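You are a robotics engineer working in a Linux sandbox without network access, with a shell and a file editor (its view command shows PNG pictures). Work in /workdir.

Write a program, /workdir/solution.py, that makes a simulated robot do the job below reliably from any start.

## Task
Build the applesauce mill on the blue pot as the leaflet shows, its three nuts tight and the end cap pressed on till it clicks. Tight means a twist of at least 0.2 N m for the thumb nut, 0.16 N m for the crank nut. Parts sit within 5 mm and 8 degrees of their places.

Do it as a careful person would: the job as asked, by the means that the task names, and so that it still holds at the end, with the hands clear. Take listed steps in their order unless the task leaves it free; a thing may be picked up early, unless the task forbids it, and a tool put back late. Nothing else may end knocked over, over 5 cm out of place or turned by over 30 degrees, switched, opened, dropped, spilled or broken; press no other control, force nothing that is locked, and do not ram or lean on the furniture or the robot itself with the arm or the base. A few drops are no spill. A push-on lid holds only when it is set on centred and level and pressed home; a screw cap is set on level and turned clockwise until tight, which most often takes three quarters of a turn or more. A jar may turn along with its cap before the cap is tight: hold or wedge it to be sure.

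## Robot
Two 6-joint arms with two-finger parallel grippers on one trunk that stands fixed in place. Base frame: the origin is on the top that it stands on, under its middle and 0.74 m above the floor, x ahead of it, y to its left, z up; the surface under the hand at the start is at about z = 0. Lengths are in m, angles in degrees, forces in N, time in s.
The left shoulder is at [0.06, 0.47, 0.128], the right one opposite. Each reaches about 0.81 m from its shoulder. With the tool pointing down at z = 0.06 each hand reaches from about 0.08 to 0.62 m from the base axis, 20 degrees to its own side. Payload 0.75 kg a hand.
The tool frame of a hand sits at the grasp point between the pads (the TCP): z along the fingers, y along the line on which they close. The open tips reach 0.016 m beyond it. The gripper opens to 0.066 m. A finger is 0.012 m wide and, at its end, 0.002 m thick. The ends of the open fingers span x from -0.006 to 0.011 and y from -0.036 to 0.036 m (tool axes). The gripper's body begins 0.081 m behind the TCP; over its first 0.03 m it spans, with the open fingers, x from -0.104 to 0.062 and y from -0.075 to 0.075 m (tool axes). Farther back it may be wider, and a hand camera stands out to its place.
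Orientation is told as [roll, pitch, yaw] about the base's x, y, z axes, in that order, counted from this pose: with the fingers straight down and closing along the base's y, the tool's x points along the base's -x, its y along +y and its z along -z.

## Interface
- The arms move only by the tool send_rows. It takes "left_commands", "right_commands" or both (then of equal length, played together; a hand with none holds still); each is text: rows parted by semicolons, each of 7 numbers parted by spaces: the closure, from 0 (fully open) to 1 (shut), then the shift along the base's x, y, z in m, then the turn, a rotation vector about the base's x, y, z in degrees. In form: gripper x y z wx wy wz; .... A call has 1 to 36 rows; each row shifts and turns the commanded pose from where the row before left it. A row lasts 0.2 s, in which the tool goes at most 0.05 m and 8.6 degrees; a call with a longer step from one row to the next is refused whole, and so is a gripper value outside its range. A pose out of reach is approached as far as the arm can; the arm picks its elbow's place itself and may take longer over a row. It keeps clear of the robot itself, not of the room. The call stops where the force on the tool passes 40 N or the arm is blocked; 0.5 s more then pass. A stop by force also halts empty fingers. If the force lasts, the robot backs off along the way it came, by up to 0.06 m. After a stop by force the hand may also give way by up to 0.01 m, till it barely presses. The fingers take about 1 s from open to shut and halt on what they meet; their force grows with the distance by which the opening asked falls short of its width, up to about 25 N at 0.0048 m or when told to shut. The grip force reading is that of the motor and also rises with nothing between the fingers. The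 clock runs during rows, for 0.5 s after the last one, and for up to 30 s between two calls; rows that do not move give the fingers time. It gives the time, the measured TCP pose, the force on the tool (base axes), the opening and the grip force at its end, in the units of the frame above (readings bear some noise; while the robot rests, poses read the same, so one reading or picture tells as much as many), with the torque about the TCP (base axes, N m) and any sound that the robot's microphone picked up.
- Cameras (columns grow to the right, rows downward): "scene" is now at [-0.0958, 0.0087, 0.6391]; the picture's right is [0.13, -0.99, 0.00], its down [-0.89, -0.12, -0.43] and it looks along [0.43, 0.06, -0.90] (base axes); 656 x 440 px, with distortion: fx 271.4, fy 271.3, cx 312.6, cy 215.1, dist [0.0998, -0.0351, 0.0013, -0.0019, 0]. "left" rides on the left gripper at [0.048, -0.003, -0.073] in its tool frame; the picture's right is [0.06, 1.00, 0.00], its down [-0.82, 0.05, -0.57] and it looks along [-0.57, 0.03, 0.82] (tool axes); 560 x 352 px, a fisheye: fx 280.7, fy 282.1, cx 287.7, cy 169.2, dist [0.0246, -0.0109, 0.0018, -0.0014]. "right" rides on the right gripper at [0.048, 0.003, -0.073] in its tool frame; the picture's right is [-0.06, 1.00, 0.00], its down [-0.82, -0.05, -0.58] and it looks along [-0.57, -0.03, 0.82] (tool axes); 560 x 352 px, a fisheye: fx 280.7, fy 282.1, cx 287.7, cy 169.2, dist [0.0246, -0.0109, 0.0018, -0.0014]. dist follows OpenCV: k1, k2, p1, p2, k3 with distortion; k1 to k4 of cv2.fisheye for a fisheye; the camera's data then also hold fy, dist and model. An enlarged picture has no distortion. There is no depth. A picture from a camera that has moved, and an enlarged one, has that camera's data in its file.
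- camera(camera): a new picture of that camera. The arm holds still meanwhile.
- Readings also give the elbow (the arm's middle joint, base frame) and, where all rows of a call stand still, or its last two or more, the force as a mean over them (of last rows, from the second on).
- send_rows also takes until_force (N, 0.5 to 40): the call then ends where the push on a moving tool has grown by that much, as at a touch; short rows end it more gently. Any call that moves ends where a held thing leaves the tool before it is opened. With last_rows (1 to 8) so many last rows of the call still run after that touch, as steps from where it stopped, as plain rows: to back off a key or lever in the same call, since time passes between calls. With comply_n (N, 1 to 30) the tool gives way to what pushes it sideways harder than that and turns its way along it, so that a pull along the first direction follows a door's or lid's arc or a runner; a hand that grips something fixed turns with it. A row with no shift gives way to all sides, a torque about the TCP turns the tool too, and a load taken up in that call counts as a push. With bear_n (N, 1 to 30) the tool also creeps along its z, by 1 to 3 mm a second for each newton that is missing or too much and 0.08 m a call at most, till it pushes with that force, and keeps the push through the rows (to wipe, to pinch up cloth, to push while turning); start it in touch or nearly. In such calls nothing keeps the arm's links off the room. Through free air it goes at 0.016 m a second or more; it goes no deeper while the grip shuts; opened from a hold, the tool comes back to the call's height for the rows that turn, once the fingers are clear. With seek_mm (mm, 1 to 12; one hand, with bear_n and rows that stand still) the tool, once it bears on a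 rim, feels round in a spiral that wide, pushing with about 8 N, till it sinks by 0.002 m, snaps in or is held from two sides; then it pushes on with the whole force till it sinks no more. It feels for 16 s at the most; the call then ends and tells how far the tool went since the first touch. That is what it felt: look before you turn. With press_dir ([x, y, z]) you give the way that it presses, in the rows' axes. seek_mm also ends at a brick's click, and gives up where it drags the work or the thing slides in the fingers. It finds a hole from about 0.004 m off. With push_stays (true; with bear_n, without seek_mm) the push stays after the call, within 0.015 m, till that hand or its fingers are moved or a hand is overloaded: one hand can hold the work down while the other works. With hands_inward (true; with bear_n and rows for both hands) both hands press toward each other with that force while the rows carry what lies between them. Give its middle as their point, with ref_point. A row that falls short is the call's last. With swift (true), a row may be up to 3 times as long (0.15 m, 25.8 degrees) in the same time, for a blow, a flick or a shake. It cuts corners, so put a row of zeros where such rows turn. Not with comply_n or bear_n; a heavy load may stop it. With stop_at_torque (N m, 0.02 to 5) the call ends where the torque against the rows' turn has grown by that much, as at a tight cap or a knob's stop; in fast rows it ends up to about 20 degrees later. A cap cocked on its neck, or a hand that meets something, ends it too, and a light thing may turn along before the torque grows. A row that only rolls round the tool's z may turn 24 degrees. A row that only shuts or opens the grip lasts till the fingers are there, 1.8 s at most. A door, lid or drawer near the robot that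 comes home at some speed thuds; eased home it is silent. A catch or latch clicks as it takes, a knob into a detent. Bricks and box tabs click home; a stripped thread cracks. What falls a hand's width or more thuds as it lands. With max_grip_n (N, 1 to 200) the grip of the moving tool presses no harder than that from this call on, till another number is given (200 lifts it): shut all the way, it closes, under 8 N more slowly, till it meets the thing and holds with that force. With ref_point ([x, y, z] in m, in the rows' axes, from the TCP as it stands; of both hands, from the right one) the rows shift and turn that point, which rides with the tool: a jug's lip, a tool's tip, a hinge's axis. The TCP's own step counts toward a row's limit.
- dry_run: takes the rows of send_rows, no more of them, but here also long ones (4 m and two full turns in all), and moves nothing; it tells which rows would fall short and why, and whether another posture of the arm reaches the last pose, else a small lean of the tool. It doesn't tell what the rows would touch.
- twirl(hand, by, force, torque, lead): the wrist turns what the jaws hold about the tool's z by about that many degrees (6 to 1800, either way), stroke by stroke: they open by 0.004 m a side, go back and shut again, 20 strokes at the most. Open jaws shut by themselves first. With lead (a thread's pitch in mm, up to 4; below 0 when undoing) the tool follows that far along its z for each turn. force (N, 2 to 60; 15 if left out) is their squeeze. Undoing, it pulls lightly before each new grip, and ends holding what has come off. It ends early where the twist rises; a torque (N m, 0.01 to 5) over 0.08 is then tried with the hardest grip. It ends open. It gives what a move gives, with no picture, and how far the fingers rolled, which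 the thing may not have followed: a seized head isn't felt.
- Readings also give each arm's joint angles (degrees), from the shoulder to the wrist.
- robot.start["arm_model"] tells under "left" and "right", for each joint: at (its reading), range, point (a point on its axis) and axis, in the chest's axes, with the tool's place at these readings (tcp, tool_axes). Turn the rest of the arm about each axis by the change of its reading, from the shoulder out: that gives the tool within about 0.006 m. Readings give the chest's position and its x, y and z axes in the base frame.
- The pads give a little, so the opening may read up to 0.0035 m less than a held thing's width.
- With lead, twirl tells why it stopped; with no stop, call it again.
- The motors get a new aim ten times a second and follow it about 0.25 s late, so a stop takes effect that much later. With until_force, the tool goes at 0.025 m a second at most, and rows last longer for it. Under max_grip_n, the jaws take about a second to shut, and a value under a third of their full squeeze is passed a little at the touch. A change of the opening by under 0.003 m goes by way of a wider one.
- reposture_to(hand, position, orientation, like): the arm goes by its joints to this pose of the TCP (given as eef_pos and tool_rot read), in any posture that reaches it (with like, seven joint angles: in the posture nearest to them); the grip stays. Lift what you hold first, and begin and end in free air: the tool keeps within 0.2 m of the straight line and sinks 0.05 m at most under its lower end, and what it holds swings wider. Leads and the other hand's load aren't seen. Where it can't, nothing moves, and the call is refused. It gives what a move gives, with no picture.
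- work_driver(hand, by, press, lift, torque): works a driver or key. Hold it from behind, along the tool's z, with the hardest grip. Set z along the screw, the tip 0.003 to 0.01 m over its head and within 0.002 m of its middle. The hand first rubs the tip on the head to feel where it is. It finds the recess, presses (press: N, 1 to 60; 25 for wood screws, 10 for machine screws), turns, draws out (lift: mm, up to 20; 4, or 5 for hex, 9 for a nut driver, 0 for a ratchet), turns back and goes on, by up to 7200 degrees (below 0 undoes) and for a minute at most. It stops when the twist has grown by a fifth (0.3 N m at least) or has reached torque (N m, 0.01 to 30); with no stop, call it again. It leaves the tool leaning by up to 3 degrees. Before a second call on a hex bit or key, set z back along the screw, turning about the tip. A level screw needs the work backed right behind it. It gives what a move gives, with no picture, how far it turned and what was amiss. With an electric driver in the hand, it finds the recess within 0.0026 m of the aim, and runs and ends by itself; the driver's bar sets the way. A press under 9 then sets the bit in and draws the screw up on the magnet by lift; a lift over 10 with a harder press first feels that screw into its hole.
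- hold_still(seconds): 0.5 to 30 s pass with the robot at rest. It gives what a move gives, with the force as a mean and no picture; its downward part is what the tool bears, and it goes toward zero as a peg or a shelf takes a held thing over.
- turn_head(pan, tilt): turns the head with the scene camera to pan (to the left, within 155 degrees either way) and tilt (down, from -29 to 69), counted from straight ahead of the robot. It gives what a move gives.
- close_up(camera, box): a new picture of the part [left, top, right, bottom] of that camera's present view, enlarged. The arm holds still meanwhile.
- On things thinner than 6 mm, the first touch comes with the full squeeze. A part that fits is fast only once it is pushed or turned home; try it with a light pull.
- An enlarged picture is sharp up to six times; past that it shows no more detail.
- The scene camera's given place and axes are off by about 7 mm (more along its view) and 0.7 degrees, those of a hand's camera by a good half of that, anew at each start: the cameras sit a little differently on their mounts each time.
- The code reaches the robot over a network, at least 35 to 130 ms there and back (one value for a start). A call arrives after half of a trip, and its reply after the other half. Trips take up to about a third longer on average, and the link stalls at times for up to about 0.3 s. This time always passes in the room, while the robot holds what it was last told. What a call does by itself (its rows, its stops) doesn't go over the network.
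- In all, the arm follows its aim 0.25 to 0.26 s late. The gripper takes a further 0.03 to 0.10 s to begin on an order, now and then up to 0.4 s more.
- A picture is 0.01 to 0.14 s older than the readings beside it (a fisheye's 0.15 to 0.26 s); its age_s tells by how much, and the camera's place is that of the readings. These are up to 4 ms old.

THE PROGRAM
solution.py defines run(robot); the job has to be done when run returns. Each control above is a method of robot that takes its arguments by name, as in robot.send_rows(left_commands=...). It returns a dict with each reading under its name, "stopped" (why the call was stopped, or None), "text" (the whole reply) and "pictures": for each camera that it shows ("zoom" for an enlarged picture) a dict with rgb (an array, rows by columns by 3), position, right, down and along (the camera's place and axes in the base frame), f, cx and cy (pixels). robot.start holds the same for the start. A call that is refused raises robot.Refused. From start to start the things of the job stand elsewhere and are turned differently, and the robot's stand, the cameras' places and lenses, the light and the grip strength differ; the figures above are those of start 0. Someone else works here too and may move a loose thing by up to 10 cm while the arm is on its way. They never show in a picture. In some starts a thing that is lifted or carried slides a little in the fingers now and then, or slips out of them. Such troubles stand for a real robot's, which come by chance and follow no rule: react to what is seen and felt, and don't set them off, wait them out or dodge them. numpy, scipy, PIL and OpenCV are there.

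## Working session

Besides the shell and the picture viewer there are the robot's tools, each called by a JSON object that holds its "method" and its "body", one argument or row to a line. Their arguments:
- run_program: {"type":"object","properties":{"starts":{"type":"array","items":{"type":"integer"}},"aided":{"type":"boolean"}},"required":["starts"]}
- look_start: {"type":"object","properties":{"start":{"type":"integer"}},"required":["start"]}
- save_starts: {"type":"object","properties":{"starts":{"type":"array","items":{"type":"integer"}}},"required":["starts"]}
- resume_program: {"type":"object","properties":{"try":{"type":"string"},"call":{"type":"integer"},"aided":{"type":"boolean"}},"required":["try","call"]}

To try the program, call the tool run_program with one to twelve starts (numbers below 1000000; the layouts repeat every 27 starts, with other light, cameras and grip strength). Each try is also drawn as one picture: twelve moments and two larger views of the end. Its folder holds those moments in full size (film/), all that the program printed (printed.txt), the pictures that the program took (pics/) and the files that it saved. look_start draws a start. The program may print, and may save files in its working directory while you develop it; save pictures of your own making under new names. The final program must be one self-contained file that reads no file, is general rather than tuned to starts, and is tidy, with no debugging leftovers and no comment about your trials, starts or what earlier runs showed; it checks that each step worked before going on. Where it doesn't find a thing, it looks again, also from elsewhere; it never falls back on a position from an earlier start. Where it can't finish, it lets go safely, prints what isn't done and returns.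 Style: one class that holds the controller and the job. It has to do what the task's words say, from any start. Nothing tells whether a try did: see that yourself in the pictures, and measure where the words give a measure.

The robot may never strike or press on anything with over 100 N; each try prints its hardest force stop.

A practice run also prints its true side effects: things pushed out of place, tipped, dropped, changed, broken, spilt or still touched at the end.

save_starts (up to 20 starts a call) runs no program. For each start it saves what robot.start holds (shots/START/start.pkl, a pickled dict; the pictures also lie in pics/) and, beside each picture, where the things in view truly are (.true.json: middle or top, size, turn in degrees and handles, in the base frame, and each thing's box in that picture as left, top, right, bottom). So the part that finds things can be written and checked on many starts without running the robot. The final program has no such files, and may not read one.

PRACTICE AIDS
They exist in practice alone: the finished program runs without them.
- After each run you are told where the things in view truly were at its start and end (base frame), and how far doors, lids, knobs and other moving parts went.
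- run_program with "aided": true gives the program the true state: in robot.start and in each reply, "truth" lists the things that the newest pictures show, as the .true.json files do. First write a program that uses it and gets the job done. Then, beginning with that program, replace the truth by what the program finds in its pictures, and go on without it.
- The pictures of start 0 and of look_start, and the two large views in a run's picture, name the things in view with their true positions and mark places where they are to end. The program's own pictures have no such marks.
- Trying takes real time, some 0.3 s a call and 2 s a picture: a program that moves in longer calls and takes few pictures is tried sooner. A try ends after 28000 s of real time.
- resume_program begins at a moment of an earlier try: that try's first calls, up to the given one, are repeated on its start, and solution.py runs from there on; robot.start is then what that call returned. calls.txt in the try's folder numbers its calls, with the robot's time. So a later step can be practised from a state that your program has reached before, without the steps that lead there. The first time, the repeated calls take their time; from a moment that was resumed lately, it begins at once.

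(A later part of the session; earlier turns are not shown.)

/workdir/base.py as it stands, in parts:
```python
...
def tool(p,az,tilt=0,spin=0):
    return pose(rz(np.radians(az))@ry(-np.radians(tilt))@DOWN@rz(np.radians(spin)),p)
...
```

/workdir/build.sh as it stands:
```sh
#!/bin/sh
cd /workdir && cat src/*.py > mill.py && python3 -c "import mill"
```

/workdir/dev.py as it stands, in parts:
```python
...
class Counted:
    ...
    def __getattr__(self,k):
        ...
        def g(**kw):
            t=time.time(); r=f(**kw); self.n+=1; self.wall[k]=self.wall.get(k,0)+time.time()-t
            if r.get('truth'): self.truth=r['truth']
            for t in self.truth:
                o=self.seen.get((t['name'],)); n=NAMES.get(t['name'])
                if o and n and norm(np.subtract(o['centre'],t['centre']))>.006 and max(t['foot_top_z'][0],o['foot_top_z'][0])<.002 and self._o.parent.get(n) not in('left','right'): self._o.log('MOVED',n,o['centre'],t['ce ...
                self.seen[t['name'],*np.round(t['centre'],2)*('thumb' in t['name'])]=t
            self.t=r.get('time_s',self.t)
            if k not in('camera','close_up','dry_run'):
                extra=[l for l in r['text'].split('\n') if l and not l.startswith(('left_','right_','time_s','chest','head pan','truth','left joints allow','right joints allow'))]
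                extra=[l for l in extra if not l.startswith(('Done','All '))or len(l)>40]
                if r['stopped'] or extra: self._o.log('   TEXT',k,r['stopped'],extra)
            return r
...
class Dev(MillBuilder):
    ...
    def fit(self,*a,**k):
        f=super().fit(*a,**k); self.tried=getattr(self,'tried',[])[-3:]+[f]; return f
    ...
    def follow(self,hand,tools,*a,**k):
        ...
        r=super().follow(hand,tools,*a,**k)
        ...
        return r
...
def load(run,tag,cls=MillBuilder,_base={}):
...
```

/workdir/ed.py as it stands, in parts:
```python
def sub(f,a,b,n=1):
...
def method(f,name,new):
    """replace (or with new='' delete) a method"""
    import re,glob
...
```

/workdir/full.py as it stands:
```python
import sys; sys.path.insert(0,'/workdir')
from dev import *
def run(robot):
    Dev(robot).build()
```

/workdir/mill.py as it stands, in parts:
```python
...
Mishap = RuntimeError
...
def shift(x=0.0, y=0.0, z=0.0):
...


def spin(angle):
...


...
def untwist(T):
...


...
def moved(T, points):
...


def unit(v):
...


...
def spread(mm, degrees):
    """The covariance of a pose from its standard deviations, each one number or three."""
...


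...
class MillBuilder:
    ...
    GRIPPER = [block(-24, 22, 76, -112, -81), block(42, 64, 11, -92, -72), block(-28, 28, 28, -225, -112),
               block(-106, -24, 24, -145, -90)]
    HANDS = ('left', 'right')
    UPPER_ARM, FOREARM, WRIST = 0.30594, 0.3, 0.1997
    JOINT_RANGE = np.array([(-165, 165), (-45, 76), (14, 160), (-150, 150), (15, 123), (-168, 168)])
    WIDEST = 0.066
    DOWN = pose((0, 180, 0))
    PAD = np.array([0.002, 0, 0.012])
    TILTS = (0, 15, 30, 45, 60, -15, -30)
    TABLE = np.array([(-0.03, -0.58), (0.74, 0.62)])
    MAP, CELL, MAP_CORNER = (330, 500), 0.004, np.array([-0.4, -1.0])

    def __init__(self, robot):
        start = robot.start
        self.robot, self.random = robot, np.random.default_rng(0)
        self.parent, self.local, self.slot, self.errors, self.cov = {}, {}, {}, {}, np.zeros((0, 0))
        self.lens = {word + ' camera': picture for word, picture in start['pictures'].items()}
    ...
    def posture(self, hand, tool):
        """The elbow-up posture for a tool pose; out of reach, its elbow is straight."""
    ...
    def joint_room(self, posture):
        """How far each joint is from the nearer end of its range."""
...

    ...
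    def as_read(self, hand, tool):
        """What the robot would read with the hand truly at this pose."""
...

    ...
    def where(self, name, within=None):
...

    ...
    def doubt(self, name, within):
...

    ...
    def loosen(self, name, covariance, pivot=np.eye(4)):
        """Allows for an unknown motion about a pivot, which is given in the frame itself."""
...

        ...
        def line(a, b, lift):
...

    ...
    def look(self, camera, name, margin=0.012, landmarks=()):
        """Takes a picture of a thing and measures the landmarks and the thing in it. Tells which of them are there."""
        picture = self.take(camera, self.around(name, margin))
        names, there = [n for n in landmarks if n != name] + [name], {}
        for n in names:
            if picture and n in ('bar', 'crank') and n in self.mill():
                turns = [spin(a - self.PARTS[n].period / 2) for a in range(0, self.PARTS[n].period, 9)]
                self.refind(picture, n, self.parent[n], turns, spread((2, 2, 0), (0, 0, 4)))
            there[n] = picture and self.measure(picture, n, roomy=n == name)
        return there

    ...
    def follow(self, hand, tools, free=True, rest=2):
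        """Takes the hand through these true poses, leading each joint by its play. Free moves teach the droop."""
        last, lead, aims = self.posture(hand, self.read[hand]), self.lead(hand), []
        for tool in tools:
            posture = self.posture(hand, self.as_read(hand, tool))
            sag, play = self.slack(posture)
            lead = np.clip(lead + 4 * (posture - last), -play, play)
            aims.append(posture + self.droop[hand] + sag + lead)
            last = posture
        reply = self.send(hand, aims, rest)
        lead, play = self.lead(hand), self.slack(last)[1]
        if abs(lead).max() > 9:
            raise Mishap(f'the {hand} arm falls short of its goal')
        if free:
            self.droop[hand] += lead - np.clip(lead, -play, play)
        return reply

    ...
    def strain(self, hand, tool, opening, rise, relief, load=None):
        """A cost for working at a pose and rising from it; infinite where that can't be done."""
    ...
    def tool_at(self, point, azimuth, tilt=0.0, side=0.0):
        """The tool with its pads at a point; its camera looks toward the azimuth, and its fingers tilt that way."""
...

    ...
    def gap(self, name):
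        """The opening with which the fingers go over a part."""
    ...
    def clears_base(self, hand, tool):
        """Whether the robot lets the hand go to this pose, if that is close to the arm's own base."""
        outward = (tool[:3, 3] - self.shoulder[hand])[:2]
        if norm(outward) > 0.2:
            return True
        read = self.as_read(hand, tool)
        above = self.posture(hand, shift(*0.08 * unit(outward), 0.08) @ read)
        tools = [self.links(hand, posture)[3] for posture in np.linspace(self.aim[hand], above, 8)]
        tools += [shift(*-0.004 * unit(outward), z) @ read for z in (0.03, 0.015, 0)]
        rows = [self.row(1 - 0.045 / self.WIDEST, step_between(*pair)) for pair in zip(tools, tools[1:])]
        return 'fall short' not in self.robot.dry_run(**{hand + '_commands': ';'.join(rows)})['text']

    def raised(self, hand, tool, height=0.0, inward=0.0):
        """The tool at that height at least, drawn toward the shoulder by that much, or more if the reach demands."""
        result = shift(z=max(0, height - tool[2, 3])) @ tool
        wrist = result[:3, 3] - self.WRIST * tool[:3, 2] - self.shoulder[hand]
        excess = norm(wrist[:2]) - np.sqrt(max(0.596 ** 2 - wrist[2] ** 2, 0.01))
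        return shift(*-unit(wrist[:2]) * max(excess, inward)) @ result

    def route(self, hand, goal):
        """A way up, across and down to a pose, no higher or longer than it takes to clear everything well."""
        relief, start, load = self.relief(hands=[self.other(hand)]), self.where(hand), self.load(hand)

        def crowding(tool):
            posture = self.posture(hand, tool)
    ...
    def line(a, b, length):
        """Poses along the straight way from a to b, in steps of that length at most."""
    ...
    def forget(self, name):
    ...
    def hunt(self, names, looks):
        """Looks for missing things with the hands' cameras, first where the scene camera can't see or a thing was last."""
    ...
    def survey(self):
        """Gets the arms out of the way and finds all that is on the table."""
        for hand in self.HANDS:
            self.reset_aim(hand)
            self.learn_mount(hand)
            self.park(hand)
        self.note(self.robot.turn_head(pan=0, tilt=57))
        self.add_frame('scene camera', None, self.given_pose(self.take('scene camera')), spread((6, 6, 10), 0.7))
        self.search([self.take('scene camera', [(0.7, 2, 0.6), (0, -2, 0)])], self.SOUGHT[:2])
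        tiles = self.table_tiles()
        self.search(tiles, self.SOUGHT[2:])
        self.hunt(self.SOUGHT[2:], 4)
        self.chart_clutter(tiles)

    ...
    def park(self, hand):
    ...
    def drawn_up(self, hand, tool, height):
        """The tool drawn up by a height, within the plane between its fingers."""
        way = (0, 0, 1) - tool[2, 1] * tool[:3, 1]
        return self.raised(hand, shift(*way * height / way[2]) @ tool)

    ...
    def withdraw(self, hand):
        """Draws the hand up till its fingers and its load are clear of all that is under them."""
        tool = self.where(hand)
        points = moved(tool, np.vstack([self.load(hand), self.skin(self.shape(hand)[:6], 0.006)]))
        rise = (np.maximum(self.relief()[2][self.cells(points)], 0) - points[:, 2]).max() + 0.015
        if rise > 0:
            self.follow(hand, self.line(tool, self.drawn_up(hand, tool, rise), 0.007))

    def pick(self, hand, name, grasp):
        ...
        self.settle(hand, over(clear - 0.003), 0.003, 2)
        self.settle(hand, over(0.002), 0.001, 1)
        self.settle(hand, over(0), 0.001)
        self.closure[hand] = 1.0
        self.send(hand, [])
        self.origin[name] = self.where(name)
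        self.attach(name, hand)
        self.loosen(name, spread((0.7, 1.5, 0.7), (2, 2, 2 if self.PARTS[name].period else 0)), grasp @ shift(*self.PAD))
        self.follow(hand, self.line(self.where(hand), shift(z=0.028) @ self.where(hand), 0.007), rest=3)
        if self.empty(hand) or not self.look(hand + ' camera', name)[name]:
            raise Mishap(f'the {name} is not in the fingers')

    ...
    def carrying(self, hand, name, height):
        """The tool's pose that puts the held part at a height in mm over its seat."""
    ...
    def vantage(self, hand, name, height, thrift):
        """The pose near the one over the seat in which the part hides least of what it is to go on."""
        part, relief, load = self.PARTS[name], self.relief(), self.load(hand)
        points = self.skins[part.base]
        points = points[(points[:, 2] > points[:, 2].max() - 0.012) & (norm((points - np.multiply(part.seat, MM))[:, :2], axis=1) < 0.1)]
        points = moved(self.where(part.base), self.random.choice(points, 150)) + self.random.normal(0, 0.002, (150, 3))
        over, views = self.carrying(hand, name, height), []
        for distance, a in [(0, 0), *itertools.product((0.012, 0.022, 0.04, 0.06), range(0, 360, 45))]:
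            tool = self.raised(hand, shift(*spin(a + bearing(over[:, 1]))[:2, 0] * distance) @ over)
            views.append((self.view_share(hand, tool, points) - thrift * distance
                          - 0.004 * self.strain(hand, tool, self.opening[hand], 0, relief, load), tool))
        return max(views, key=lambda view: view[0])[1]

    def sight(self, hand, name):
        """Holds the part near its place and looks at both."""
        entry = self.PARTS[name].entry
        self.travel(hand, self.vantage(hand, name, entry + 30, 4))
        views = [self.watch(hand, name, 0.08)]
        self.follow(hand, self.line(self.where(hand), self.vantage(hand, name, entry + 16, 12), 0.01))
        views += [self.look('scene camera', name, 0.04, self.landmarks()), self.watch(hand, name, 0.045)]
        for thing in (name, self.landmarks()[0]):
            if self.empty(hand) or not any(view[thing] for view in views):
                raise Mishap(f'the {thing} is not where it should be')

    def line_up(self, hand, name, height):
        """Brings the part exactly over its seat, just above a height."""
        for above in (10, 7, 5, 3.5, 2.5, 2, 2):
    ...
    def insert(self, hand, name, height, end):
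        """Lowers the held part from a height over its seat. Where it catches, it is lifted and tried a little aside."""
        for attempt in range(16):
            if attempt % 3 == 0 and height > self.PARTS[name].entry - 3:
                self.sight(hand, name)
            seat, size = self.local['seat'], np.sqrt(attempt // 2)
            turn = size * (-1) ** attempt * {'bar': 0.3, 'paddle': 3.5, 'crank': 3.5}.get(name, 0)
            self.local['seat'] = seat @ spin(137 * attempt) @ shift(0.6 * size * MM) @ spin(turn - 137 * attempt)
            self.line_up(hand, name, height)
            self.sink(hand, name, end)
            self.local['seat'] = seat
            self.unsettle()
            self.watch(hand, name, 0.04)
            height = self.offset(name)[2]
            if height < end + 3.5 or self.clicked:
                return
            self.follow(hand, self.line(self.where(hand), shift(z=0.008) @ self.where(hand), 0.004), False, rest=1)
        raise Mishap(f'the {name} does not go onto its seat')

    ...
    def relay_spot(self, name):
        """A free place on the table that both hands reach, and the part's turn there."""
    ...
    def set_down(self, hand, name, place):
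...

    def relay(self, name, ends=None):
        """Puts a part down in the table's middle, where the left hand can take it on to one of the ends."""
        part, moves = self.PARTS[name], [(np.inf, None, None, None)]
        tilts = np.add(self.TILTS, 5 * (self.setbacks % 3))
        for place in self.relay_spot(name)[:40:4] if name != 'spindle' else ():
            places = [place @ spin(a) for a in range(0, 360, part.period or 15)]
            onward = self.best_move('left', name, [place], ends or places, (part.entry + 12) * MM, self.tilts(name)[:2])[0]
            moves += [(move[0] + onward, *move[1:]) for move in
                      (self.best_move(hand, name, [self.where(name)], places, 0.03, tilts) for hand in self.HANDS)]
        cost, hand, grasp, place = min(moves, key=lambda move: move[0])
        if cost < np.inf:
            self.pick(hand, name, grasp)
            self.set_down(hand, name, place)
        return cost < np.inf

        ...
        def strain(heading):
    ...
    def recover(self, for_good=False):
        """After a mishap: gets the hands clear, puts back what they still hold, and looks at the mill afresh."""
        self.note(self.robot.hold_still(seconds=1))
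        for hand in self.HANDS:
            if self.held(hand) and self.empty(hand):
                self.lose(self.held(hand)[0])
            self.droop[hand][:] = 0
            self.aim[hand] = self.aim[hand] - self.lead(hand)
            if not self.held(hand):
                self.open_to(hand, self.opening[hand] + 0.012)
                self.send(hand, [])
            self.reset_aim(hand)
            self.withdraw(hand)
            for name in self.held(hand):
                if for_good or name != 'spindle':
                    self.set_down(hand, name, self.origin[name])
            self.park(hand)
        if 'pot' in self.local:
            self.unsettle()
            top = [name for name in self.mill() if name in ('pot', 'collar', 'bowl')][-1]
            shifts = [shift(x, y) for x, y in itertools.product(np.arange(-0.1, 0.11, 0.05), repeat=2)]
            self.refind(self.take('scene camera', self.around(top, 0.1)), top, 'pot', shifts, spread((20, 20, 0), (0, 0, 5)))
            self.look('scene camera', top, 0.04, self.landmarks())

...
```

```bash
cd /workdir; cat > e2.py <<'E'
from ed import *
method('20','refind','''
    def refind(self, picture, name, frame, changes, leeway, poor=0.54):
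        """If a thing fits poorly, tries these changes of a frame that carries it, and keeps one that is clearly better."""
        camera, before, covariance = picture['camera'], self.local[frame], self.cov.copy()

        def evidence(change, level=0.55):
            self.local[frame] = before @ change
            found = self.fit(picture, name, self.where(name, camera), self.doubt(name, camera))
            return (found['support'] - level).sum() if found else 0

        if evidence(np.eye(4), poor) < 0:
            self.loosen(frame, leeway)
            needed = max(evidence(np.eye(4)), 0) * 1.3 + 10
            if evidence(max(changes, key=evidence)) > needed:
                return
        self.local[frame], self.cov = before, covariance
''')
sub('20',"""            there[n] = picture and""","""            elif picture and n in ('bar', 'crank') and n == name:
                slides = [shift(x) for x in np.arange(-0.1, 0.101, 0.01)]
                self.refind(picture, n, n, slides, spread((5, 2, 0), (0, 0, 2)), poor=0.75)
            there[n] = picture and""")
sub('00',"TILTS = (0, 15, 30, 45, 60, -15, -30)","TILTS = (0, 15, 30, 45, 60, -15, -30, -42)")
sub('30',"""            posture = self.posture(hand, self.as_read(hand, tool))
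""","""            posture = np.minimum(self.posture(hand, self.as_read(hand, tool)), self.JOINT_RANGE[:, 1] + (8, 4, 5, 20, 2, 6))
""")
method('40','raised','''
    def raised(self, hand, tool, height=0.0, inward=0.0):
        """The tool at that height at least, and drawn toward the shoulder by that much.

        It comes nearer still where the reach demands that, and draws away from the arm's own base as it rises.
        """
        rise, outward = max(0, height - tool[2, 3]), (tool[:3, 3] - self.shoulder[hand])[:2]
        result = shift(*unit(outward) * np.clip(0.142 - norm(outward), 0, rise), rise) @ tool
        wrist = result[:3, 3] - self.WRIST * tool[:3, 2] - self.shoulder[hand]
        excess = norm(wrist[:2]) - np.sqrt(max(0.596 ** 2 - wrist[2] ** 2, 0.01))
        return shift(*-unit(wrist[:2]) * max(excess, inward)) @ result
''')
sub('40',"""        tools += [shift(*-0.004 * unit(outward), z) @ read for z in (0.03, 0.015, 0)]
""","""        tools += [shift(*-0.003 * unit(outward)) @ self.raised(hand, read, read[2, 3] + z) for z in (0.03, 0.015, 0)]
""")
sub('60',"return self.raised(hand, shift(*way * height / way[2]) @ tool)","return self.raised(hand, shift(*way[:2] * height / way[2]) @ tool, tool[2, 3] + height)")
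sub('60',"""        self.follow(hand, self.line(self.where(hand), shift(z=0.028) @ self.where(hand), 0.007), rest=3)
""","""        tool = self.where(hand)
        self.follow(hand, self.line(tool, self.raised(hand, tool, tool[2, 3] + 0.028), 0.007), rest=3)
""")
sub('60',"part, relief, load = self.PARTS[name], self.relief(), self.load(hand)","part, relief, load = self.PARTS[name], self.relief()[[2, 2, 2, 3, 4]], self.load(hand)")
sub('60',"""        over, views = self.carrying(hand, name, height), []
""","""        over, views = self.carrying(hand, name, height), []
""")
sub('60',"""                raise Mishap(f'the {thing} is not where it should be')
""","""                raise Mishap(f'the {thing} is not where it should be')
        if self.joint_room(self.posture(hand, self.as_read(hand, self.carrying(hand, name, entry + 8))))[3:].min() < -2:
            raise Mishap(f'the {name} sits askew in the fingers')
""")
sub('60',"np.sqrt(attempt // 2)","np.sqrt(attempt // 2 * (1 + self.setbacks))")
sub('60',"""                    self.set_down(hand, name, self.origin[name])
""","""                    self.put_back(hand, name)
""")
sub('60',"""    def relay(self""","""    def put_back(self, hand, name):
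        \"\"\"Sets a part down where the hand can, however it holds it, and leaves it to be found afresh.\"\"\"
        places, relief, period = [self.origin[name]], self.relief(), self.PARTS[name].period
        if name != 'spindle':
            places += [place @ spin(a) for place in places + self.relay_spot(name)[:60:4] for a in range(0, 360, period or 30)]
        self.origin[name] = min(places, key=lambda place: self.strain(
            hand, place @ self.where(hand, name), self.gap(name), 0.03, relief))
        self.set_down(hand, name, self.origin[name])
        self.park(hand)
        self.forget(name)

    def relay(self""")
sub('50',"self.hunt(self.SOUGHT[2:], 4)","self.hunt(self.SOUGHT[2:], 8)")
sub('dev.py',"o=self.seen.get((t['name'],));","o=self.seen.get((t['name'],0,0,0));")
E
python3 e2.py && ./build.sh && cat > t2.py <<'E'
from dev import *
m=load('028_start149','before_washer')
for t in (-30,-36,-42,-45):
    T=m.tool_at(m.where('washer')[:3,3]+(0,0,.0063),m.outward('washer'),t); q=m.posture('left',T); print(t,q,m.strain('left',T,.04,.03,m.relief(['washer'])),moved(T,m.body)[:,2].min())
for no in (345,347,353,355,363,365,372,374,376,384):
    m=load('028_start146',no); b=m.local['bar']; t=time.time()
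    m.refind(m.pic,'bar','bar',[shift(x) for x in np.arange(-0.1, 0.101, 0.01)],spread((5, 2, 0), (0, 0, 2)), poor=0.75)
    c=m.pic['camera']; f=m.fit(m.pic,'bar',m.where('bar',c),m.doubt('bar',c))
    print(no,untwist(inv(b)@m.local['bar'])[:3]*1e3,f['quality'],time.time()-t)
E
OMP_NUM_THREADS=1 python3 t2.py
```

```text
-30 [-68.24   7.61 136.36  -0.    66.03  -0.  ] 6.56564862690642 0.040631738579702724
-36 [-68.24  13.05 133.27  -0.    69.68  -0.  ] 6.343802363360427 0.02533607357234751
-42 [-68.24  18.35 130.26  -0.    73.39   0.  ] 6.250075128116861 0.00983181410562749
-45 [-68.24  20.95 128.8    0.    75.25  -0.  ] inf 0.0020545067065706937
345 [-0.  0.  0.] 0.9063114 0.22119593620300293
347 [60.  0.  0.] 0.85512275 1.0385308265686035
353 [50.  0.  0.] 0.8489864 1.0798430442810059
355 [60.  0.  0.] 0.8785463 1.0643470287322998
363 [60. -0.  0.] 0.85846436 0.9733791351318359
365 [40.  0.  0.] 0.9135965 1.047849178314209
372 [50.  0.  0.] 0.9397802 1.0496926307678223
374 [60. -0. -0.] 0.8266833 0.8191862106323242
376 [70.  0. -0.] 0.8930077 0.89743971824646
384 [60. -0. -0.] 0.90690774 0.9880106449127197
```

```bash
cd /workdir && sed -i 's/-30, -42)/-30, -40)/' src/00_head.py && ./build.sh && cp full.py solution.py
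```

```text
(no output)
```

{"method": "run_program", "body": {
  "starts": [168,176,157,159,160,161,135,136],
  "aided": true
}}

```text
start 168: the program ran to its end; ended at 594 s after 411 calls; force stops 0; side effects: none; picture: runs/031_start168/film.png
truly, at the start (base frame, m): enamel pot middle [0.424, 0.185, 0.04], turned 72.0 degrees; pot collar middle [0.316, -0.045, 0.009], turned -90.0 degrees; mill bowl middle [0.481, 0.536, 0.051], turned 9.0 degrees; sieve disc middle [0.201, 0.505, 0.011], turned 20.0 degrees; spindle middle [0.499, -0.228, 0.06], turned -92.0 degrees; sweep paddle middle [0.157, -0.103, 0.02], turned -30.0 degrees; spring middle [0.61, -0.249, 0.012], turned -63.0 degrees; thrust washer middle [0.281, 0.204, 0.004], turned -87.0 degrees; bridge bar middle [0.455, -0.073, 0.005], turned -89.0 degrees; bearing bush middle [0.507, 0.397, 0.009], turned 108.0 degrees; crank middle [0.547, -0.13, 0.025], turned 2.0 degrees; wooden grip middle [0.402, -0.265, 0.016], turned -150.0 degrees; thumb nut middle [0.31, 0.578, 0.007], turned -171.0 degrees; thumb nut middle [0.275, 0.373, 0.007], turned -116.0 degrees; crank nut middle [0.613, -0.193, 0.008], turned 58.0 degrees; end cap middle [0.509, -0.022, 0.008], turned -105.0 degrees
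truly, at the end (base frame, m): enamel pot middle [0.424, 0.185, 0.04], turned 72.0 degrees; pot collar middle [0.422, 0.185, 0.083], turned -34.0 degrees; mill bowl middle [0.422, 0.185, 0.125], turned 52.0 degrees; sieve disc middle [0.421, 0.186, 0.089], turned -87.0 degrees; spindle middle [0.422, 0.185, 0.139], turned 21.0 degrees; sweep paddle middle [0.422, 0.186, 0.102], turned 21.0 degrees; spring middle [0.423, 0.185, 0.134], turned -66.0 degrees; thrust washer middle [0.422, 0.184, 0.149], turned 42.0 degrees; bridge bar middle [0.455, -0.073, 0.005], turned -89.0 degrees; bearing bush middle [0.507, 0.397, 0.009], turned 108.0 degrees; crank middle [0.547, -0.13, 0.025], turned 2.0 degrees; wooden grip middle [0.402, -0.265, 0.016], turned -150.0 degrees; thumb nut middle [0.31, 0.578, 0.007], turned -171.0 degrees; thumb nut middle [0.275, 0.373, 0.007], turned -116.0 degrees; crank nut middle [0.613, -0.193, 0.008], turned 58.0 degrees; end cap middle [0.509, -0.022, 0.008], turned -105.0 degrees
Not done: fit the bar; fit the first thumb nut; tighten the first thumb nut; fit the second thumb nut; tighten the second thumb nut; line the bar up with the pot's handles; fit the bush; fit the crank; fit the crank nut; tighten the crank nut; line the crank up with the bar; fit the grip; fit the cap; press the cap on; leave the crank in line with the bar.

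start 176: the program ran to its end; ended at 673 s after 524 calls; force stops 0; side effects: none; picture: runs/031_start176/film.png
truly, at the start (base frame, m): enamel pot middle [0.348, 0.075, 0.04], turned -90.0 degrees; pot collar middle [0.324, -0.134, 0.009], turned -88.0 degrees; mill bowl middle [0.401, 0.381, 0.051], turned -86.0 degrees; sieve disc middle [0.197, 0.19, 0.011], turned -76.0 degrees; spindle middle [0.374, -0.287, 0.06], turned -90.0 degrees; sweep paddle middle [0.145, -0.287, 0.02], turned -176.0 degrees; spring middle [0.476, -0.35, 0.012], turned 16.0 degrees; thrust washer middle [0.097, 0.366, 0.004], turned 161.0 degrees; bridge bar middle [0.452, -0.166, 0.005], turned -94.0 degrees; bearing bush middle [0.261, 0.37, 0.009], turned -97.0 degrees; crank middle [0.511, -0.094, 0.025], turned -95.0 degrees; wooden grip middle [0.541, -0.323, 0.016], turned 140.0 degrees; thumb nut middle [0.252, 0.309, 0.007], turned -20.0 degrees; thumb nut middle [0.368, 0.241, 0.007], turned 163.0 degrees; crank nut middle [0.577, -0.192, 0.008], turned 62.0 degrees; end cap middle [0.43, -0.33, 0.008], turned -66.0 degrees
truly, at the end (base frame, m): enamel pot middle [0.348, 0.075, 0.04], turned -90.0 degrees; pot collar middle [0.349, 0.075, 0.083], turned -148.0 degrees; mill bowl middle [0.348, 0.076, 0.125], turned -144.0 degrees; sieve disc middle [0.35, 0.076, 0.089], turned -40.0 degrees; spindle middle [0.349, 0.076, 0.139], turned -55.0 degrees; sweep paddle middle [0.349, 0.076, 0.102], turned -146.0 degrees; spring middle [0.349, 0.075, 0.134], turned 103.0 degrees; thrust washer middle [0.348, 0.076, 0.149], turned -161.0 degrees; bridge bar middle [0.452, -0.166, 0.005], turned -94.0 degrees; bearing bush middle [0.261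, 0.37, 0.009], turned -97.0 degrees; crank middle [0.511, -0.094, 0.025], turned -95.0 degrees; wooden grip middle [0.541, -0.323, 0.016], turned 140.0 degrees; thumb nut middle [0.252, 0.309, 0.007], turned -20.0 degrees; thumb nut middle [0.368, 0.241, 0.007], turned 163.0 degrees; crank nut middle [0.577, -0.192, 0.008], turned 62.0 degrees; end cap middle [0.43, -0.33, 0.008], turned -66.0 degrees
Not done: fit the bar; fit the first thumb nut; tighten the first thumb nut; fit the second thumb nut; tighten the second thumb nut; line the bar up with the pot's handles; fit the bush; fit the crank; fit the crank nut; tighten the crank nut; line the crank up with the bar; fit the grip; fit the cap; press the cap on; leave the crank in line with the bar.

start 157: the program ran to its end; ended at 604 s after 439 calls; force stops 0; side effects: none; picture: runs/031_start157/film.png
truly, at the start (base frame, m): enamel pot middle [0.338, 0.159, 0.04], turned -96.0 degrees; pot collar middle [0.313, -0.082, 0.009], turned -95.0 degrees; mill bowl middle [0.421, 0.418, 0.051], turned -94.0 degrees; sieve disc middle [0.264, 0.392, 0.011], turned 89.0 degrees; spindle middle [0.488, -0.323, 0.06], turned -98.0 degrees; sweep paddle middle [0.345, -0.282, 0.02], turned -115.0 degrees; spring middle [0.497, -0.175, 0.012], turned 22.0 degrees; thrust washer middle [0.192, 0.51, 0.004], turned 32.0 degrees; bridge bar middle [0.442, -0.11, 0.005], turned -89.0 degrees; bearing bush middle [0.283, 0.52, 0.009], turned -163.0 degrees; crank middle [0.487, 0.23, 0.025], turned -49.0 degrees; wooden grip middle [0.217, -0.22, 0.016], turned -134.0 degrees; thumb nut middle [0.035, 0.327, 0.007], turned -96.0 degrees; thumb nut middle [0.193, 0.296, 0.007], turned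 146.0 degrees; crank nut middle [0.567, -0.258, 0.008], turned 55.0 degrees; end cap middle [0.451, 0.042, 0.008], turned -92.0 degrees
truly, at the end (base frame, m): enamel pot middle [0.338, 0.159, 0.04], turned -96.0 degrees; pot collar middle [0.338, 0.159, 0.083], turned -51.0 degrees; mill bowl middle [0.339, 0.158, 0.125], turned -138.0 degrees; sieve disc middle [0.338, 0.158, 0.089], turned 59.0 degrees; spindle middle [0.338, 0.158, 0.139], turned 42.0 degrees; sweep paddle middle [0.338, 0.158, 0.102], turned -48.0 degrees; spring middle [0.339, 0.158, 0.134], turned 95.0 degrees; thrust washer middle [0.337, 0.158, 0.149], turned -37.0 degrees; bridge bar middle [0.442, -0.11, 0.005], turned -89.0 degrees; bearing bush middle [0.283, 0.52, 0.009], turned -163.0 degrees; crank middle [0.487, 0.23, 0.025], turned -49.0 degrees; wooden grip middle [0.217, -0.22, 0.016], turned -134.0 degrees; thumb nut middle [0.035, 0.327, 0.007], turned -96.0 degrees; thumb nut middle [0.193, 0.296, 0.007], turned 146.0 degrees; crank nut middle [0.567, -0.258, 0.008], turned 55.0 degrees; end cap middle [0.451, 0.042, 0.008], turned -92.0 degrees

start 159: the program ran to its end; ended at 553 s after 380 calls; force stops 0; side effects: none; picture: runs/031_start159/film.png
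truly, at the start (base frame, m): enamel pot middle [0.15, 0.086, 0.04], turned -88.0 degrees; pot collar middle [0.221, -0.134, 0.009], turned -82.0 degrees; mill bowl middle [0.349, 0.4, 0.051], turned -1.0 degrees; sieve disc middle [0.095, 0.28, 0.011], turned -40.0 degrees; spindle middle [0.386, -0.336, 0.06], turned -82.0 degrees; sweep paddle middle [0.055, -0.235, 0.02], turned -167.0 degrees; spring middle [0.467, -0.036, 0.012], turned 146.0 degrees; thrust washer middle [0.436, 0.073, 0.004], turned -99.0 degrees; bridge bar middle [0.403, -0.068, 0.005], turned -98.0 degrees; bearing bush middle [0.296, 0.254, 0.009], turned -150.0 degrees; crank middle [0.354, 0.08, 0.025], turned -21.0 degrees; wooden grip middle [0.575, -0.247, 0.016], turned 151.0 degrees; thumb nut middle [0.201, 0.389, 0.007], turned -70.0 degrees; thumb nut middle [0.352, 0.213, 0.007], turned -96.0 degrees; crank nut middle [0.412, -0.247, 0.008], turned -137.0 degrees; end cap middle [0.502, -0.172, 0.008], turned -175.0 degrees
truly, at the end (base frame, m): enamel pot middle [0.15, 0.086, 0.04], turned -88.0 degrees; pot collar middle [0.15, 0.086, 0.083], turned -79.0 degrees; mill bowl middle [0.148, 0.086, 0.125], turned 13.0 degrees; sieve disc middle [0.147, 0.085, 0.089], turned 3.0 degrees; spindle middle [0.147, 0.085, 0.139], turned -31.0 degrees; sweep paddle middle [0.147, 0.085, 0.102], turned 149.0 degrees; spring middle [0.147, 0.085, 0.134], turned 172.0 degrees; thrust washer middle [0.148, 0.086, 0.149], turned -143.0 degrees; bridge bar middle [0.403, -0.068, 0.005], turned -98.0 degrees; bearing bush middle [0.296, 0.254, 0.009], turned -150.0 degrees; crank middle [0.354, 0.08, 0.025], turned -21.0 degrees; wooden grip middle [0.575, -0.247, 0.016], turned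 151.0 degrees; thumb nut middle [0.201, 0.389, 0.007], turned -70.0 degrees; thumb nut middle [0.352, 0.213, 0.007], turned -96.0 degrees; crank nut middle [0.412, -0.247, 0.008], turned -137.0 degrees; end cap middle [0.502, -0.172, 0.008], turned -175.0 degrees
Not done: fit the bar; fit the first thumb nut; tighten the first thumb nut; fit the second thumb nut; tighten the second thumb nut; line the bar up with the pot's handles; fit the bush; fit the crank; fit the crank nut; tighten the crank nut; line the crank up with the bar; fit the grip; fit the cap; press the cap on; leave the crank in line with the bar.

start 160: the program ran to its end; ended at 558 s after 390 calls; force stops 0; side effects: none; picture: runs/031_start160/film.png
truly, at the start (base frame, m): enamel pot middle [0.312, 0.062, 0.04], turned -173.0 degrees; pot collar middle [0.315, -0.142, 0.009], turned -89.0 degrees; mill bowl middle [0.475, 0.416, 0.051], turned -162.0 degrees; sieve disc middle [0.065, 0.157, 0.011], turned 66.0 degrees; spindle middle [0.442, -0.362, 0.06], turned -64.0 degrees; sweep paddle middle [0.259, -0.326, 0.02], turned -37.0 degrees; spring middle [0.36, -0.352, 0.012], turned 135.0 degrees; thrust washer middle [0.199, 0.443, 0.004], turned 89.0 degrees; bridge bar middle [0.477, -0.136, 0.005], turned -84.0 degrees; bearing bush middle [0.174, 0.332, 0.009], turned -96.0 degrees; crank middle [0.472, 0.096, 0.025], turned 91.0 degrees; wooden grip middle [0.542, -0.259, 0.016], turned 5.0 degrees; thumb nut middle [0.168, 0.256, 0.007], turned 153.0 degrees; thumb nut middle [0.309, 0.4, 0.007], turned -124.0 degrees; crank nut middle [0.629, -0.223, 0.008], turned -78.0 degrees; end cap middle [0.152, -0.105, 0.008], turned -85.0 degrees
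truly, at the end (base frame, m): enamel pot middle [0.312, 0.062, 0.04], turned -173.0 degrees; pot collar middle [0.312, 0.062, 0.083], turned -39.0 degrees; mill bowl middle [0.312, 0.062, 0.125], turned -146.0 degrees; sieve disc middle [0.313, 0.063, 0.089], turned 86.0 degrees; spindle middle [0.311, 0.063, 0.139], turned -13.0 degrees; sweep paddle middle [0.312, 0.062, 0.102], turned -13.0 degrees; spring middle [0.311, 0.062, 0.134], turned -104.0 degrees; thrust washer middle [0.31, 0.063, 0.149], turned 30.0 degrees; bridge bar middle [0.477, -0.136, 0.005], turned -84.0 degrees; bearing bush middle [0.174, 0.332, 0.009], turned -96.0 degrees; wooden grip middle [0.542, -0.259, 0.016], turned 5.0 degrees; thumb nut middle [0.168, 0.256, 0.007], turned 153.0 degrees; thumb nut middle [0.309, 0.4, 0.007], turned -124.0 degrees; crank nut middle [0.629, -0.223, 0.008], turned -78.0 degrees; end cap middle [0.152, -0.105, 0.008], turned -85.0 degrees; shipping label middle [0.333, 0.635, 0.075], turned -90.0 degrees
Not done: fit the bar; fit the first thumb nut; tighten the first thumb nut; fit the second thumb nut; tighten the second thumb nut; line the bar up with the pot's handles; fit the bush; fit the crank; fit the crank nut; tighten the crank nut; line the crank up with the bar; fit the grip; fit the cap; press the cap on; leave the crank in line with the bar.

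start 161: the program ran to its end; ended at 564 s after 387 calls; force stops 0; side effects: none; picture: runs/031_start161/film.png
truly, at the start (base frame, m): enamel pot middle [0.38, 0.069, 0.04], turned 20.0 degrees; pot collar middle [0.227, -0.148, 0.009], turned -91.0 degrees; mill bowl middle [0.434, 0.365, 0.051], turned -88.0 degrees; sieve disc middle [0.127, 0.254, 0.011], turned 82.0 degrees; spindle middle [0.391, -0.319, 0.06], turned -61.0 degrees; sweep paddle middle [0.256, -0.321, 0.02], turned -101.0 degrees; spring middle [0.495, -0.325, 0.012], turned 80.0 degrees; thrust washer middle [0.396, 0.214, 0.004], turned 138.0 degrees; bridge bar middle [0.446, -0.16, 0.005], turned -90.0 degrees; bearing bush middle [0.165, 0.111, 0.009], turned -89.0 degrees; crank middle [0.506, -0.123, 0.025], turned -88.0 degrees; wooden grip middle [0.498, -0.202, 0.016], turned 81.0 degrees; thumb nut middle [0.238, 0.38, 0.007], turned -92.0 degrees; thumb nut middle [0.289, 0.379, 0.007], turned 20.0 degrees; crank nut middle [0.511, -0.253, 0.008], turned -127.0 degrees; end cap middle [0.491, -0.43, 0.008], turned 113.0 degrees
truly, at the end (base frame, m): enamel pot middle [0.38, 0.069, 0.04], turned 20.0 degrees; pot collar middle [0.379, 0.069, 0.083], turned -9.0 degrees; mill bowl middle [0.378, 0.07, 0.125], turned -143.0 degrees; sieve disc middle [0.378, 0.069, 0.089], turned 109.0 degrees; spindle middle [0.378, 0.07, 0.139], turned -38.0 degrees; sweep paddle middle [0.378, 0.069, 0.102], turned -38.0 degrees; spring middle [0.377, 0.07, 0.134], turned 160.0 degrees; thrust washer middle [0.378, 0.071, 0.149], turned 163.0 degrees; bridge bar middle [0.446, -0.16, 0.005], turned -90.0 degrees; bearing bush middle [0.165, 0.111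, 0.009], turned -89.0 degrees; crank middle [0.506, -0.123, 0.025], turned -88.0 degrees; wooden grip middle [0.498, -0.202, 0.016], turned 81.0 degrees; thumb nut middle [0.238, 0.38, 0.007], turned -92.0 degrees; thumb nut middle [0.289, 0.379, 0.007], turned 20.0 degrees; crank nut middle [0.511, -0.253, 0.008], turned -127.0 degrees; end cap middle [0.491, -0.43, 0.008], turned 113.0 degrees
Not done: fit the bar; fit the first thumb nut; tighten the first thumb nut; fit the second thumb nut; tighten the second thumb nut; line the bar up with the pot's handles; fit the bush; fit the crank; fit the crank nut; tighten the crank nut; line the crank up with the bar; fit the grip; fit the cap; press the cap on; leave the crank in line with the bar.

start 135: the program ran to its end; ended at 541 s after 377 calls; force stops 0; side effects: none; picture: runs/031_start135/film.png
truly, at the start (base frame, m): enamel pot middle [0.288, 0.088, 0.04], turned -85.0 degrees; pot collar middle [0.254, -0.149, 0.009], turned -99.0 degrees; mill bowl middle [0.393, 0.345, 0.051], turned -90.0 degrees; sieve disc middle [0.119, 0.228, 0.011], turned -102.0 degrees; spindle middle [0.499, -0.271, 0.06], turned -70.0 degrees; sweep paddle middle [0.22, -0.306, 0.02], turned 174.0 degrees; spring middle [0.376, -0.388, 0.012], turned -32.0 degrees; thrust washer middle [0.446, 0.136, 0.004], turned 20.0 degrees; bridge bar middle [0.404, -0.179, 0.005], turned -94.0 degrees; bearing bush middle [0.259, 0.26, 0.009], turned -37.0 degrees; crank middle [0.551, -0.185, 0.025], turned -1.0 degrees; wooden grip middle [0.097, -0.111, 0.016], turned -53.0 degrees; thumb nut middle [0.272, 0.418, 0.007], turned 120.0 degrees; thumb nut middle [0.449, 0.072, 0.007], turned 147.0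 degrees; crank nut middle [0.444, -0.431, 0.008], turned 45.0 degrees; end cap middle [0.339, -0.321, 0.008], turned 94.0 degrees
truly, at the end (base frame, m): enamel pot middle [0.288, 0.088, 0.04], turned -85.0 degrees; pot collar middle [0.288, 0.089, 0.083], turned -139.0 degrees; mill bowl middle [0.287, 0.088, 0.125], turned -148.0 degrees; sieve disc middle [0.287, 0.09, 0.089], turned -85.0 degrees; spindle middle [0.287, 0.09, 0.139], turned -28.0 degrees; sweep paddle middle [0.287, 0.09, 0.102], turned -118.0 degrees; spring middle [0.287, 0.09, 0.134], turned 24.0 degrees; thrust washer middle [0.287, 0.089, 0.149], turned -81.0 degrees; bridge bar middle [0.404, -0.179, 0.005], turned -94.0 degrees; bearing bush middle [0.259, 0.26, 0.009], turned -37.0 degrees; crank middle [0.551, -0.185, 0.025], turned -1.0 degrees; wooden grip middle [0.097, -0.111, 0.016], turned -53.0 degrees; thumb nut middle [0.272, 0.418, 0.007], turned 120.0 degrees; thumb nut middle [0.449, 0.072, 0.007], turned 147.0 degrees; crank nut middle [0.444, -0.431, 0.008], turned 45.0 degrees; end cap middle [0.339, -0.321, 0.008], turned 94.0 degrees
Not done: fit the bar; fit the first thumb nut; tighten the first thumb nut; fit the second thumb nut; tighten the second thumb nut; line the bar up with the pot's handles; fit the bush; fit the crank; fit the crank nut; tighten the crank nut; line the crank up with the bar; fit the grip; fit the cap; press the cap on; leave the crank in line with the bar.

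start 136: the program ran to its end; ended at 604 s after 414 calls; force stops 0; side effects: none; picture: runs/031_start136/film.png
truly, at the start (base frame, m): enamel pot middle [0.291, 0.126, 0.04], turned -89.0 degrees; pot collar middle [0.272, -0.102, 0.009], turned -94.0 degrees; mill bowl middle [0.381, 0.364, 0.051], turned -90.0 degrees; sieve disc middle [0.227, 0.315, 0.011], turned -79.0 degrees; spindle middle [0.417, -0.282, 0.06], turned -100.0 degrees; sweep paddle middle [0.232, -0.271, 0.02], turned 121.0 degrees; spring middle [0.354, -0.226, 0.012], turned 2.0 degrees; thrust washer middle [0.101, 0.342, 0.004], turned -151.0 degrees; bridge bar middle [0.558, -0.174, 0.005], turned 0.0 degrees; bearing bush middle [0.191, 0.402, 0.009], turned 162.0 degrees; crank middle [0.465, -0.109, 0.025], turned 0.0 degrees; wooden grip middle [0.047, -0.192, 0.016], turned 3.0 degrees; thumb nut middle [0.09, 0.147, 0.007], turned -8.0 degrees; thumb nut middle [0.414, 0.162, 0.007], turned 143.0 degrees; crank nut middle [0.434, -0.373, 0.008], turned -68.0 degrees; end cap middle [0.108, -0.077, 0.008], turned -160.0 degrees
truly, at the end (base frame, m): enamel pot middle [0.291, 0.126, 0.04], turned -89.0 degrees; pot collar middle [0.292, 0.126, 0.083], turned -46.0 degrees; mill bowl middle [0.291, 0.126, 0.125], turned -146.0 degrees; sieve disc middle [0.29, 0.128, 0.089], turned -104.0 degrees; spindle middle [0.29, 0.127, 0.139], turned -70.0 degrees; sweep paddle middle [0.29, 0.127, 0.102], turned -160.0 degrees; spring middle [0.29, 0.128, 0.134], turned -2.0 degrees; thrust washer middle [0.29, 0.127, 0.149], turned -129.0 degrees; bridge bar middle [0.558, -0.174, 0.005], turned 0.0 degrees; bearing bush middle [0.191, 0.402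, 0.009], turned 162.0 degrees; crank middle [0.465, -0.109, 0.025], turned 0.0 degrees; wooden grip middle [0.047, -0.192, 0.016], turned 3.0 degrees; thumb nut middle [0.09, 0.147, 0.007], turned -8.0 degrees; thumb nut middle [0.167, -0.018, 0.007], turned -127.0 degrees; crank nut middle [0.434, -0.373, 0.008], turned -68.0 degrees; end cap middle [0.108, -0.077, 0.008], turned -160.0 degrees
Not done: fit the bar; fit the first thumb nut; tighten the first thumb nut; fit the second thumb nut; tighten the second thumb nut; line the bar up with the pot's handles; fit the bush; fit the crank; fit the crank nut; tighten the crank nut; line the crank up with the bar; fit the grip; fit the cap; press the cap on; leave the crank in line with the bar.
```

```bash
cd /workdir && cat > sm.py <<'E'
import sys,glob,re
for d in sorted(glob.glob('/workdir/runs/%s*'%sys.argv[1])):
    out=[];last=None;cnt=0
    for l in open(d+'/log.txt'):
        w=l.split(None,3)
        if not l[0].isdigit() or len(w)<4: continue
        k,r=w[2],w[3].strip().replace('first thumb nut','tn1').replace('second thumb nut','tn2')
        if k=='LINE':
            n,h=r.rsplit(' ',1)
            if last==n: cnt+=1
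            else: last,cnt,first=n,1,w[0]
            if cnt>1+(n in('washer','bush')):
                t='%s %s x%d@%s'%(first,n,cnt,h)
                if out and out[-1].startswith(first+' '+n+' x'): out[-1]=t
                else: out.append(t)
        elif k=='SURVEY' and (not r.startswith('[]') or w[0]!='35'): out.append(w[0]+' SURVEY '+r.split('[array')[0].split('[None')[0])
        elif k in('MISHAP','MOVED'): out.append(w[0]+' '+k[:3]+' '+r.replace('RuntimeError','')[:90])
        elif k=='TEXT': out.append(w[0]+' '+re.sub(r'send_rows None|hand out of reach, approached as far as the arm can','',r)[:110])
    print(d.split('/')[-1],'; '.join(out))
E
python3 sm.py 031
```

```text
031_start135 313 MIS TypeError("Dev.refind() got an unexpected keyword argument 'poor'"); 324 MIS TypeError("Dev.refind() got an unexpected keyword argument 'poor'"); 335 MIS TypeError("Dev.refind() got an unexpected keyword argument 'poor'"); 346 MIS TypeError("Dev.refind() got an unexpected keyword argument 'poor'"); 357 MIS TypeError("Dev.refind() got an unexpected keyword argument 'poor'"); 368 MIS TypeError("Dev.refind() got an unexpected keyword argument 'poor'")
031_start136 41 SURVEY [] ; 164 spindle x2@15.6; 346 MIS TypeError("Dev.refind() got an unexpected keyword argument 'poor'"); 357 MIS TypeError("Dev.refind() got an unexpected keyword argument 'poor'"); 369 MIS TypeError("Dev.refind() got an unexpected keyword argument 'poor'"); 381 MIS TypeError("Dev.refind() got an unexpected keyword argument 'poor'"); 392 MIS TypeError("Dev.refind() got an unexpected keyword argument 'poor'"); 404 MIS TypeError("Dev.refind() got an unexpected keyword argument 'poor'")
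031_start157 35 SURVEY ['bush 21mm 0deg'] ; 67 MIS TypeError("Dev.refind() got an unexpected keyword argument 'poor'"); 78 MIS TypeError("Dev.refind() got an unexpected keyword argument 'poor'"); 89 MIS TypeError("Dev.refind() got an unexpected keyword argument 'poor'"); 100 MIS TypeError("Dev.refind() got an unexpected keyword argument 'poor'"); 111 MIS TypeError("Dev.refind() got an unexpected keyword argument 'poor'"); 122 MIS TypeError("Dev.refind() got an unexpected keyword argument 'poor'"); 148 bowl x3@16.0; 302 MOV spring [0.497, -0.175, 0.012] [0.502, -0.259, 0.012] 0; 303 MIS ('the spring is not where it was'); 417 MIS TypeError("Dev.refind() got an unexpected keyword argument 'poor'"); 428 MIS TypeError("Dev.refind() got an unexpected keyword argument 'poor'"); 439 MIS TypeError("Dev.refind() got an unexpected keyword argument 'poor'")
031_start159 316 MIS TypeError("Dev.refind() got an unexpected keyword argument 'poor'"); 327 MIS TypeError("Dev.refind() got an unexpected keyword argument 'poor'"); 338 MIS TypeError("Dev.refind() got an unexpected keyword argument 'poor'"); 349 MIS TypeError("Dev.refind() got an unexpected keyword argument 'poor'"); 360 MIS TypeError("Dev.refind() got an unexpected keyword argument 'poor'"); 371 MIS TypeError("Dev.refind() got an unexpected keyword argument 'poor'")
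031_start160 326 MIS TypeError("Dev.refind() got an unexpected keyword argument 'poor'"); 337 MIS TypeError("Dev.refind() got an unexpected keyword argument 'poor'"); 348 MIS TypeError("Dev.refind() got an unexpected keyword argument 'poor'"); 359 MIS TypeError("Dev.refind() got an unexpected keyword argument 'poor'"); 370 MIS TypeError("Dev.refind() got an unexpected keyword argument 'poor'"); 381 MIS TypeError("Dev.refind() got an unexpected keyword argument 'poor'")
031_start161 191 paddle x2@72.7; 323 MIS TypeError("Dev.refind() got an unexpected keyword argument 'poor'"); 334 MIS TypeError("Dev.refind() got an unexpected keyword argument 'poor'"); 345 MIS TypeError("Dev.refind() got an unexpected keyword argument 'poor'"); 356 MIS TypeError("Dev.refind() got an unexpected keyword argument 'poor'"); 367 MIS TypeError("Dev.refind() got an unexpected keyword argument 'poor'"); 378 MIS TypeError("Dev.refind() got an unexpected keyword argument 'poor'")
031_start168 109 MIS ('the sieve is not where it should be'); 139 send_rows stopped in row 1 (left hand): the held thing left the tool; the commanded pose is now the measured o; 139 MIS ('the left arm was stopped: stopped in row 1 (left hand): the held thing left the tool; th; 347 MIS TypeError("Dev.refind() got an unexpected keyword argument 'poor'"); 358 MIS TypeError("Dev.refind() got an unexpected keyword argument 'poor'"); 369 MIS TypeError("Dev.refind() got an unexpected keyword argument 'poor'"); 380 MIS TypeError("Dev.refind() got an unexpected keyword argument 'poor'"); 391 MIS TypeError("Dev.refind() got an unexpected keyword argument 'poor'"); 402 MIS TypeError("Dev.refind() got an unexpected keyword argument 'poor'")
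031_start176 84 SURVEY ['washer MISSING'] ; 292 spring x2@69.8; 405 MOV washer [0.097, 0.366, 0.004] [0.061, 0.293, 0.004] 0; 406 MIS ('the washer is not where it was'); 460 MIS TypeError("Dev.refind() got an unexpected keyword argument 'poor'"); 471 MIS TypeError("Dev.refind() got an unexpected keyword argument 'poor'"); 482 MIS TypeError("Dev.refind() got an unexpected keyword argument 'poor'"); 493 MIS TypeError("Dev.refind() got an unexpected keyword argument 'poor'"); 504 MIS TypeError("Dev.refind() got an unexpected keyword argument 'poor'"); 515 MIS TypeError("Dev.refind() got an unexpected keyword argument 'poor'")
```

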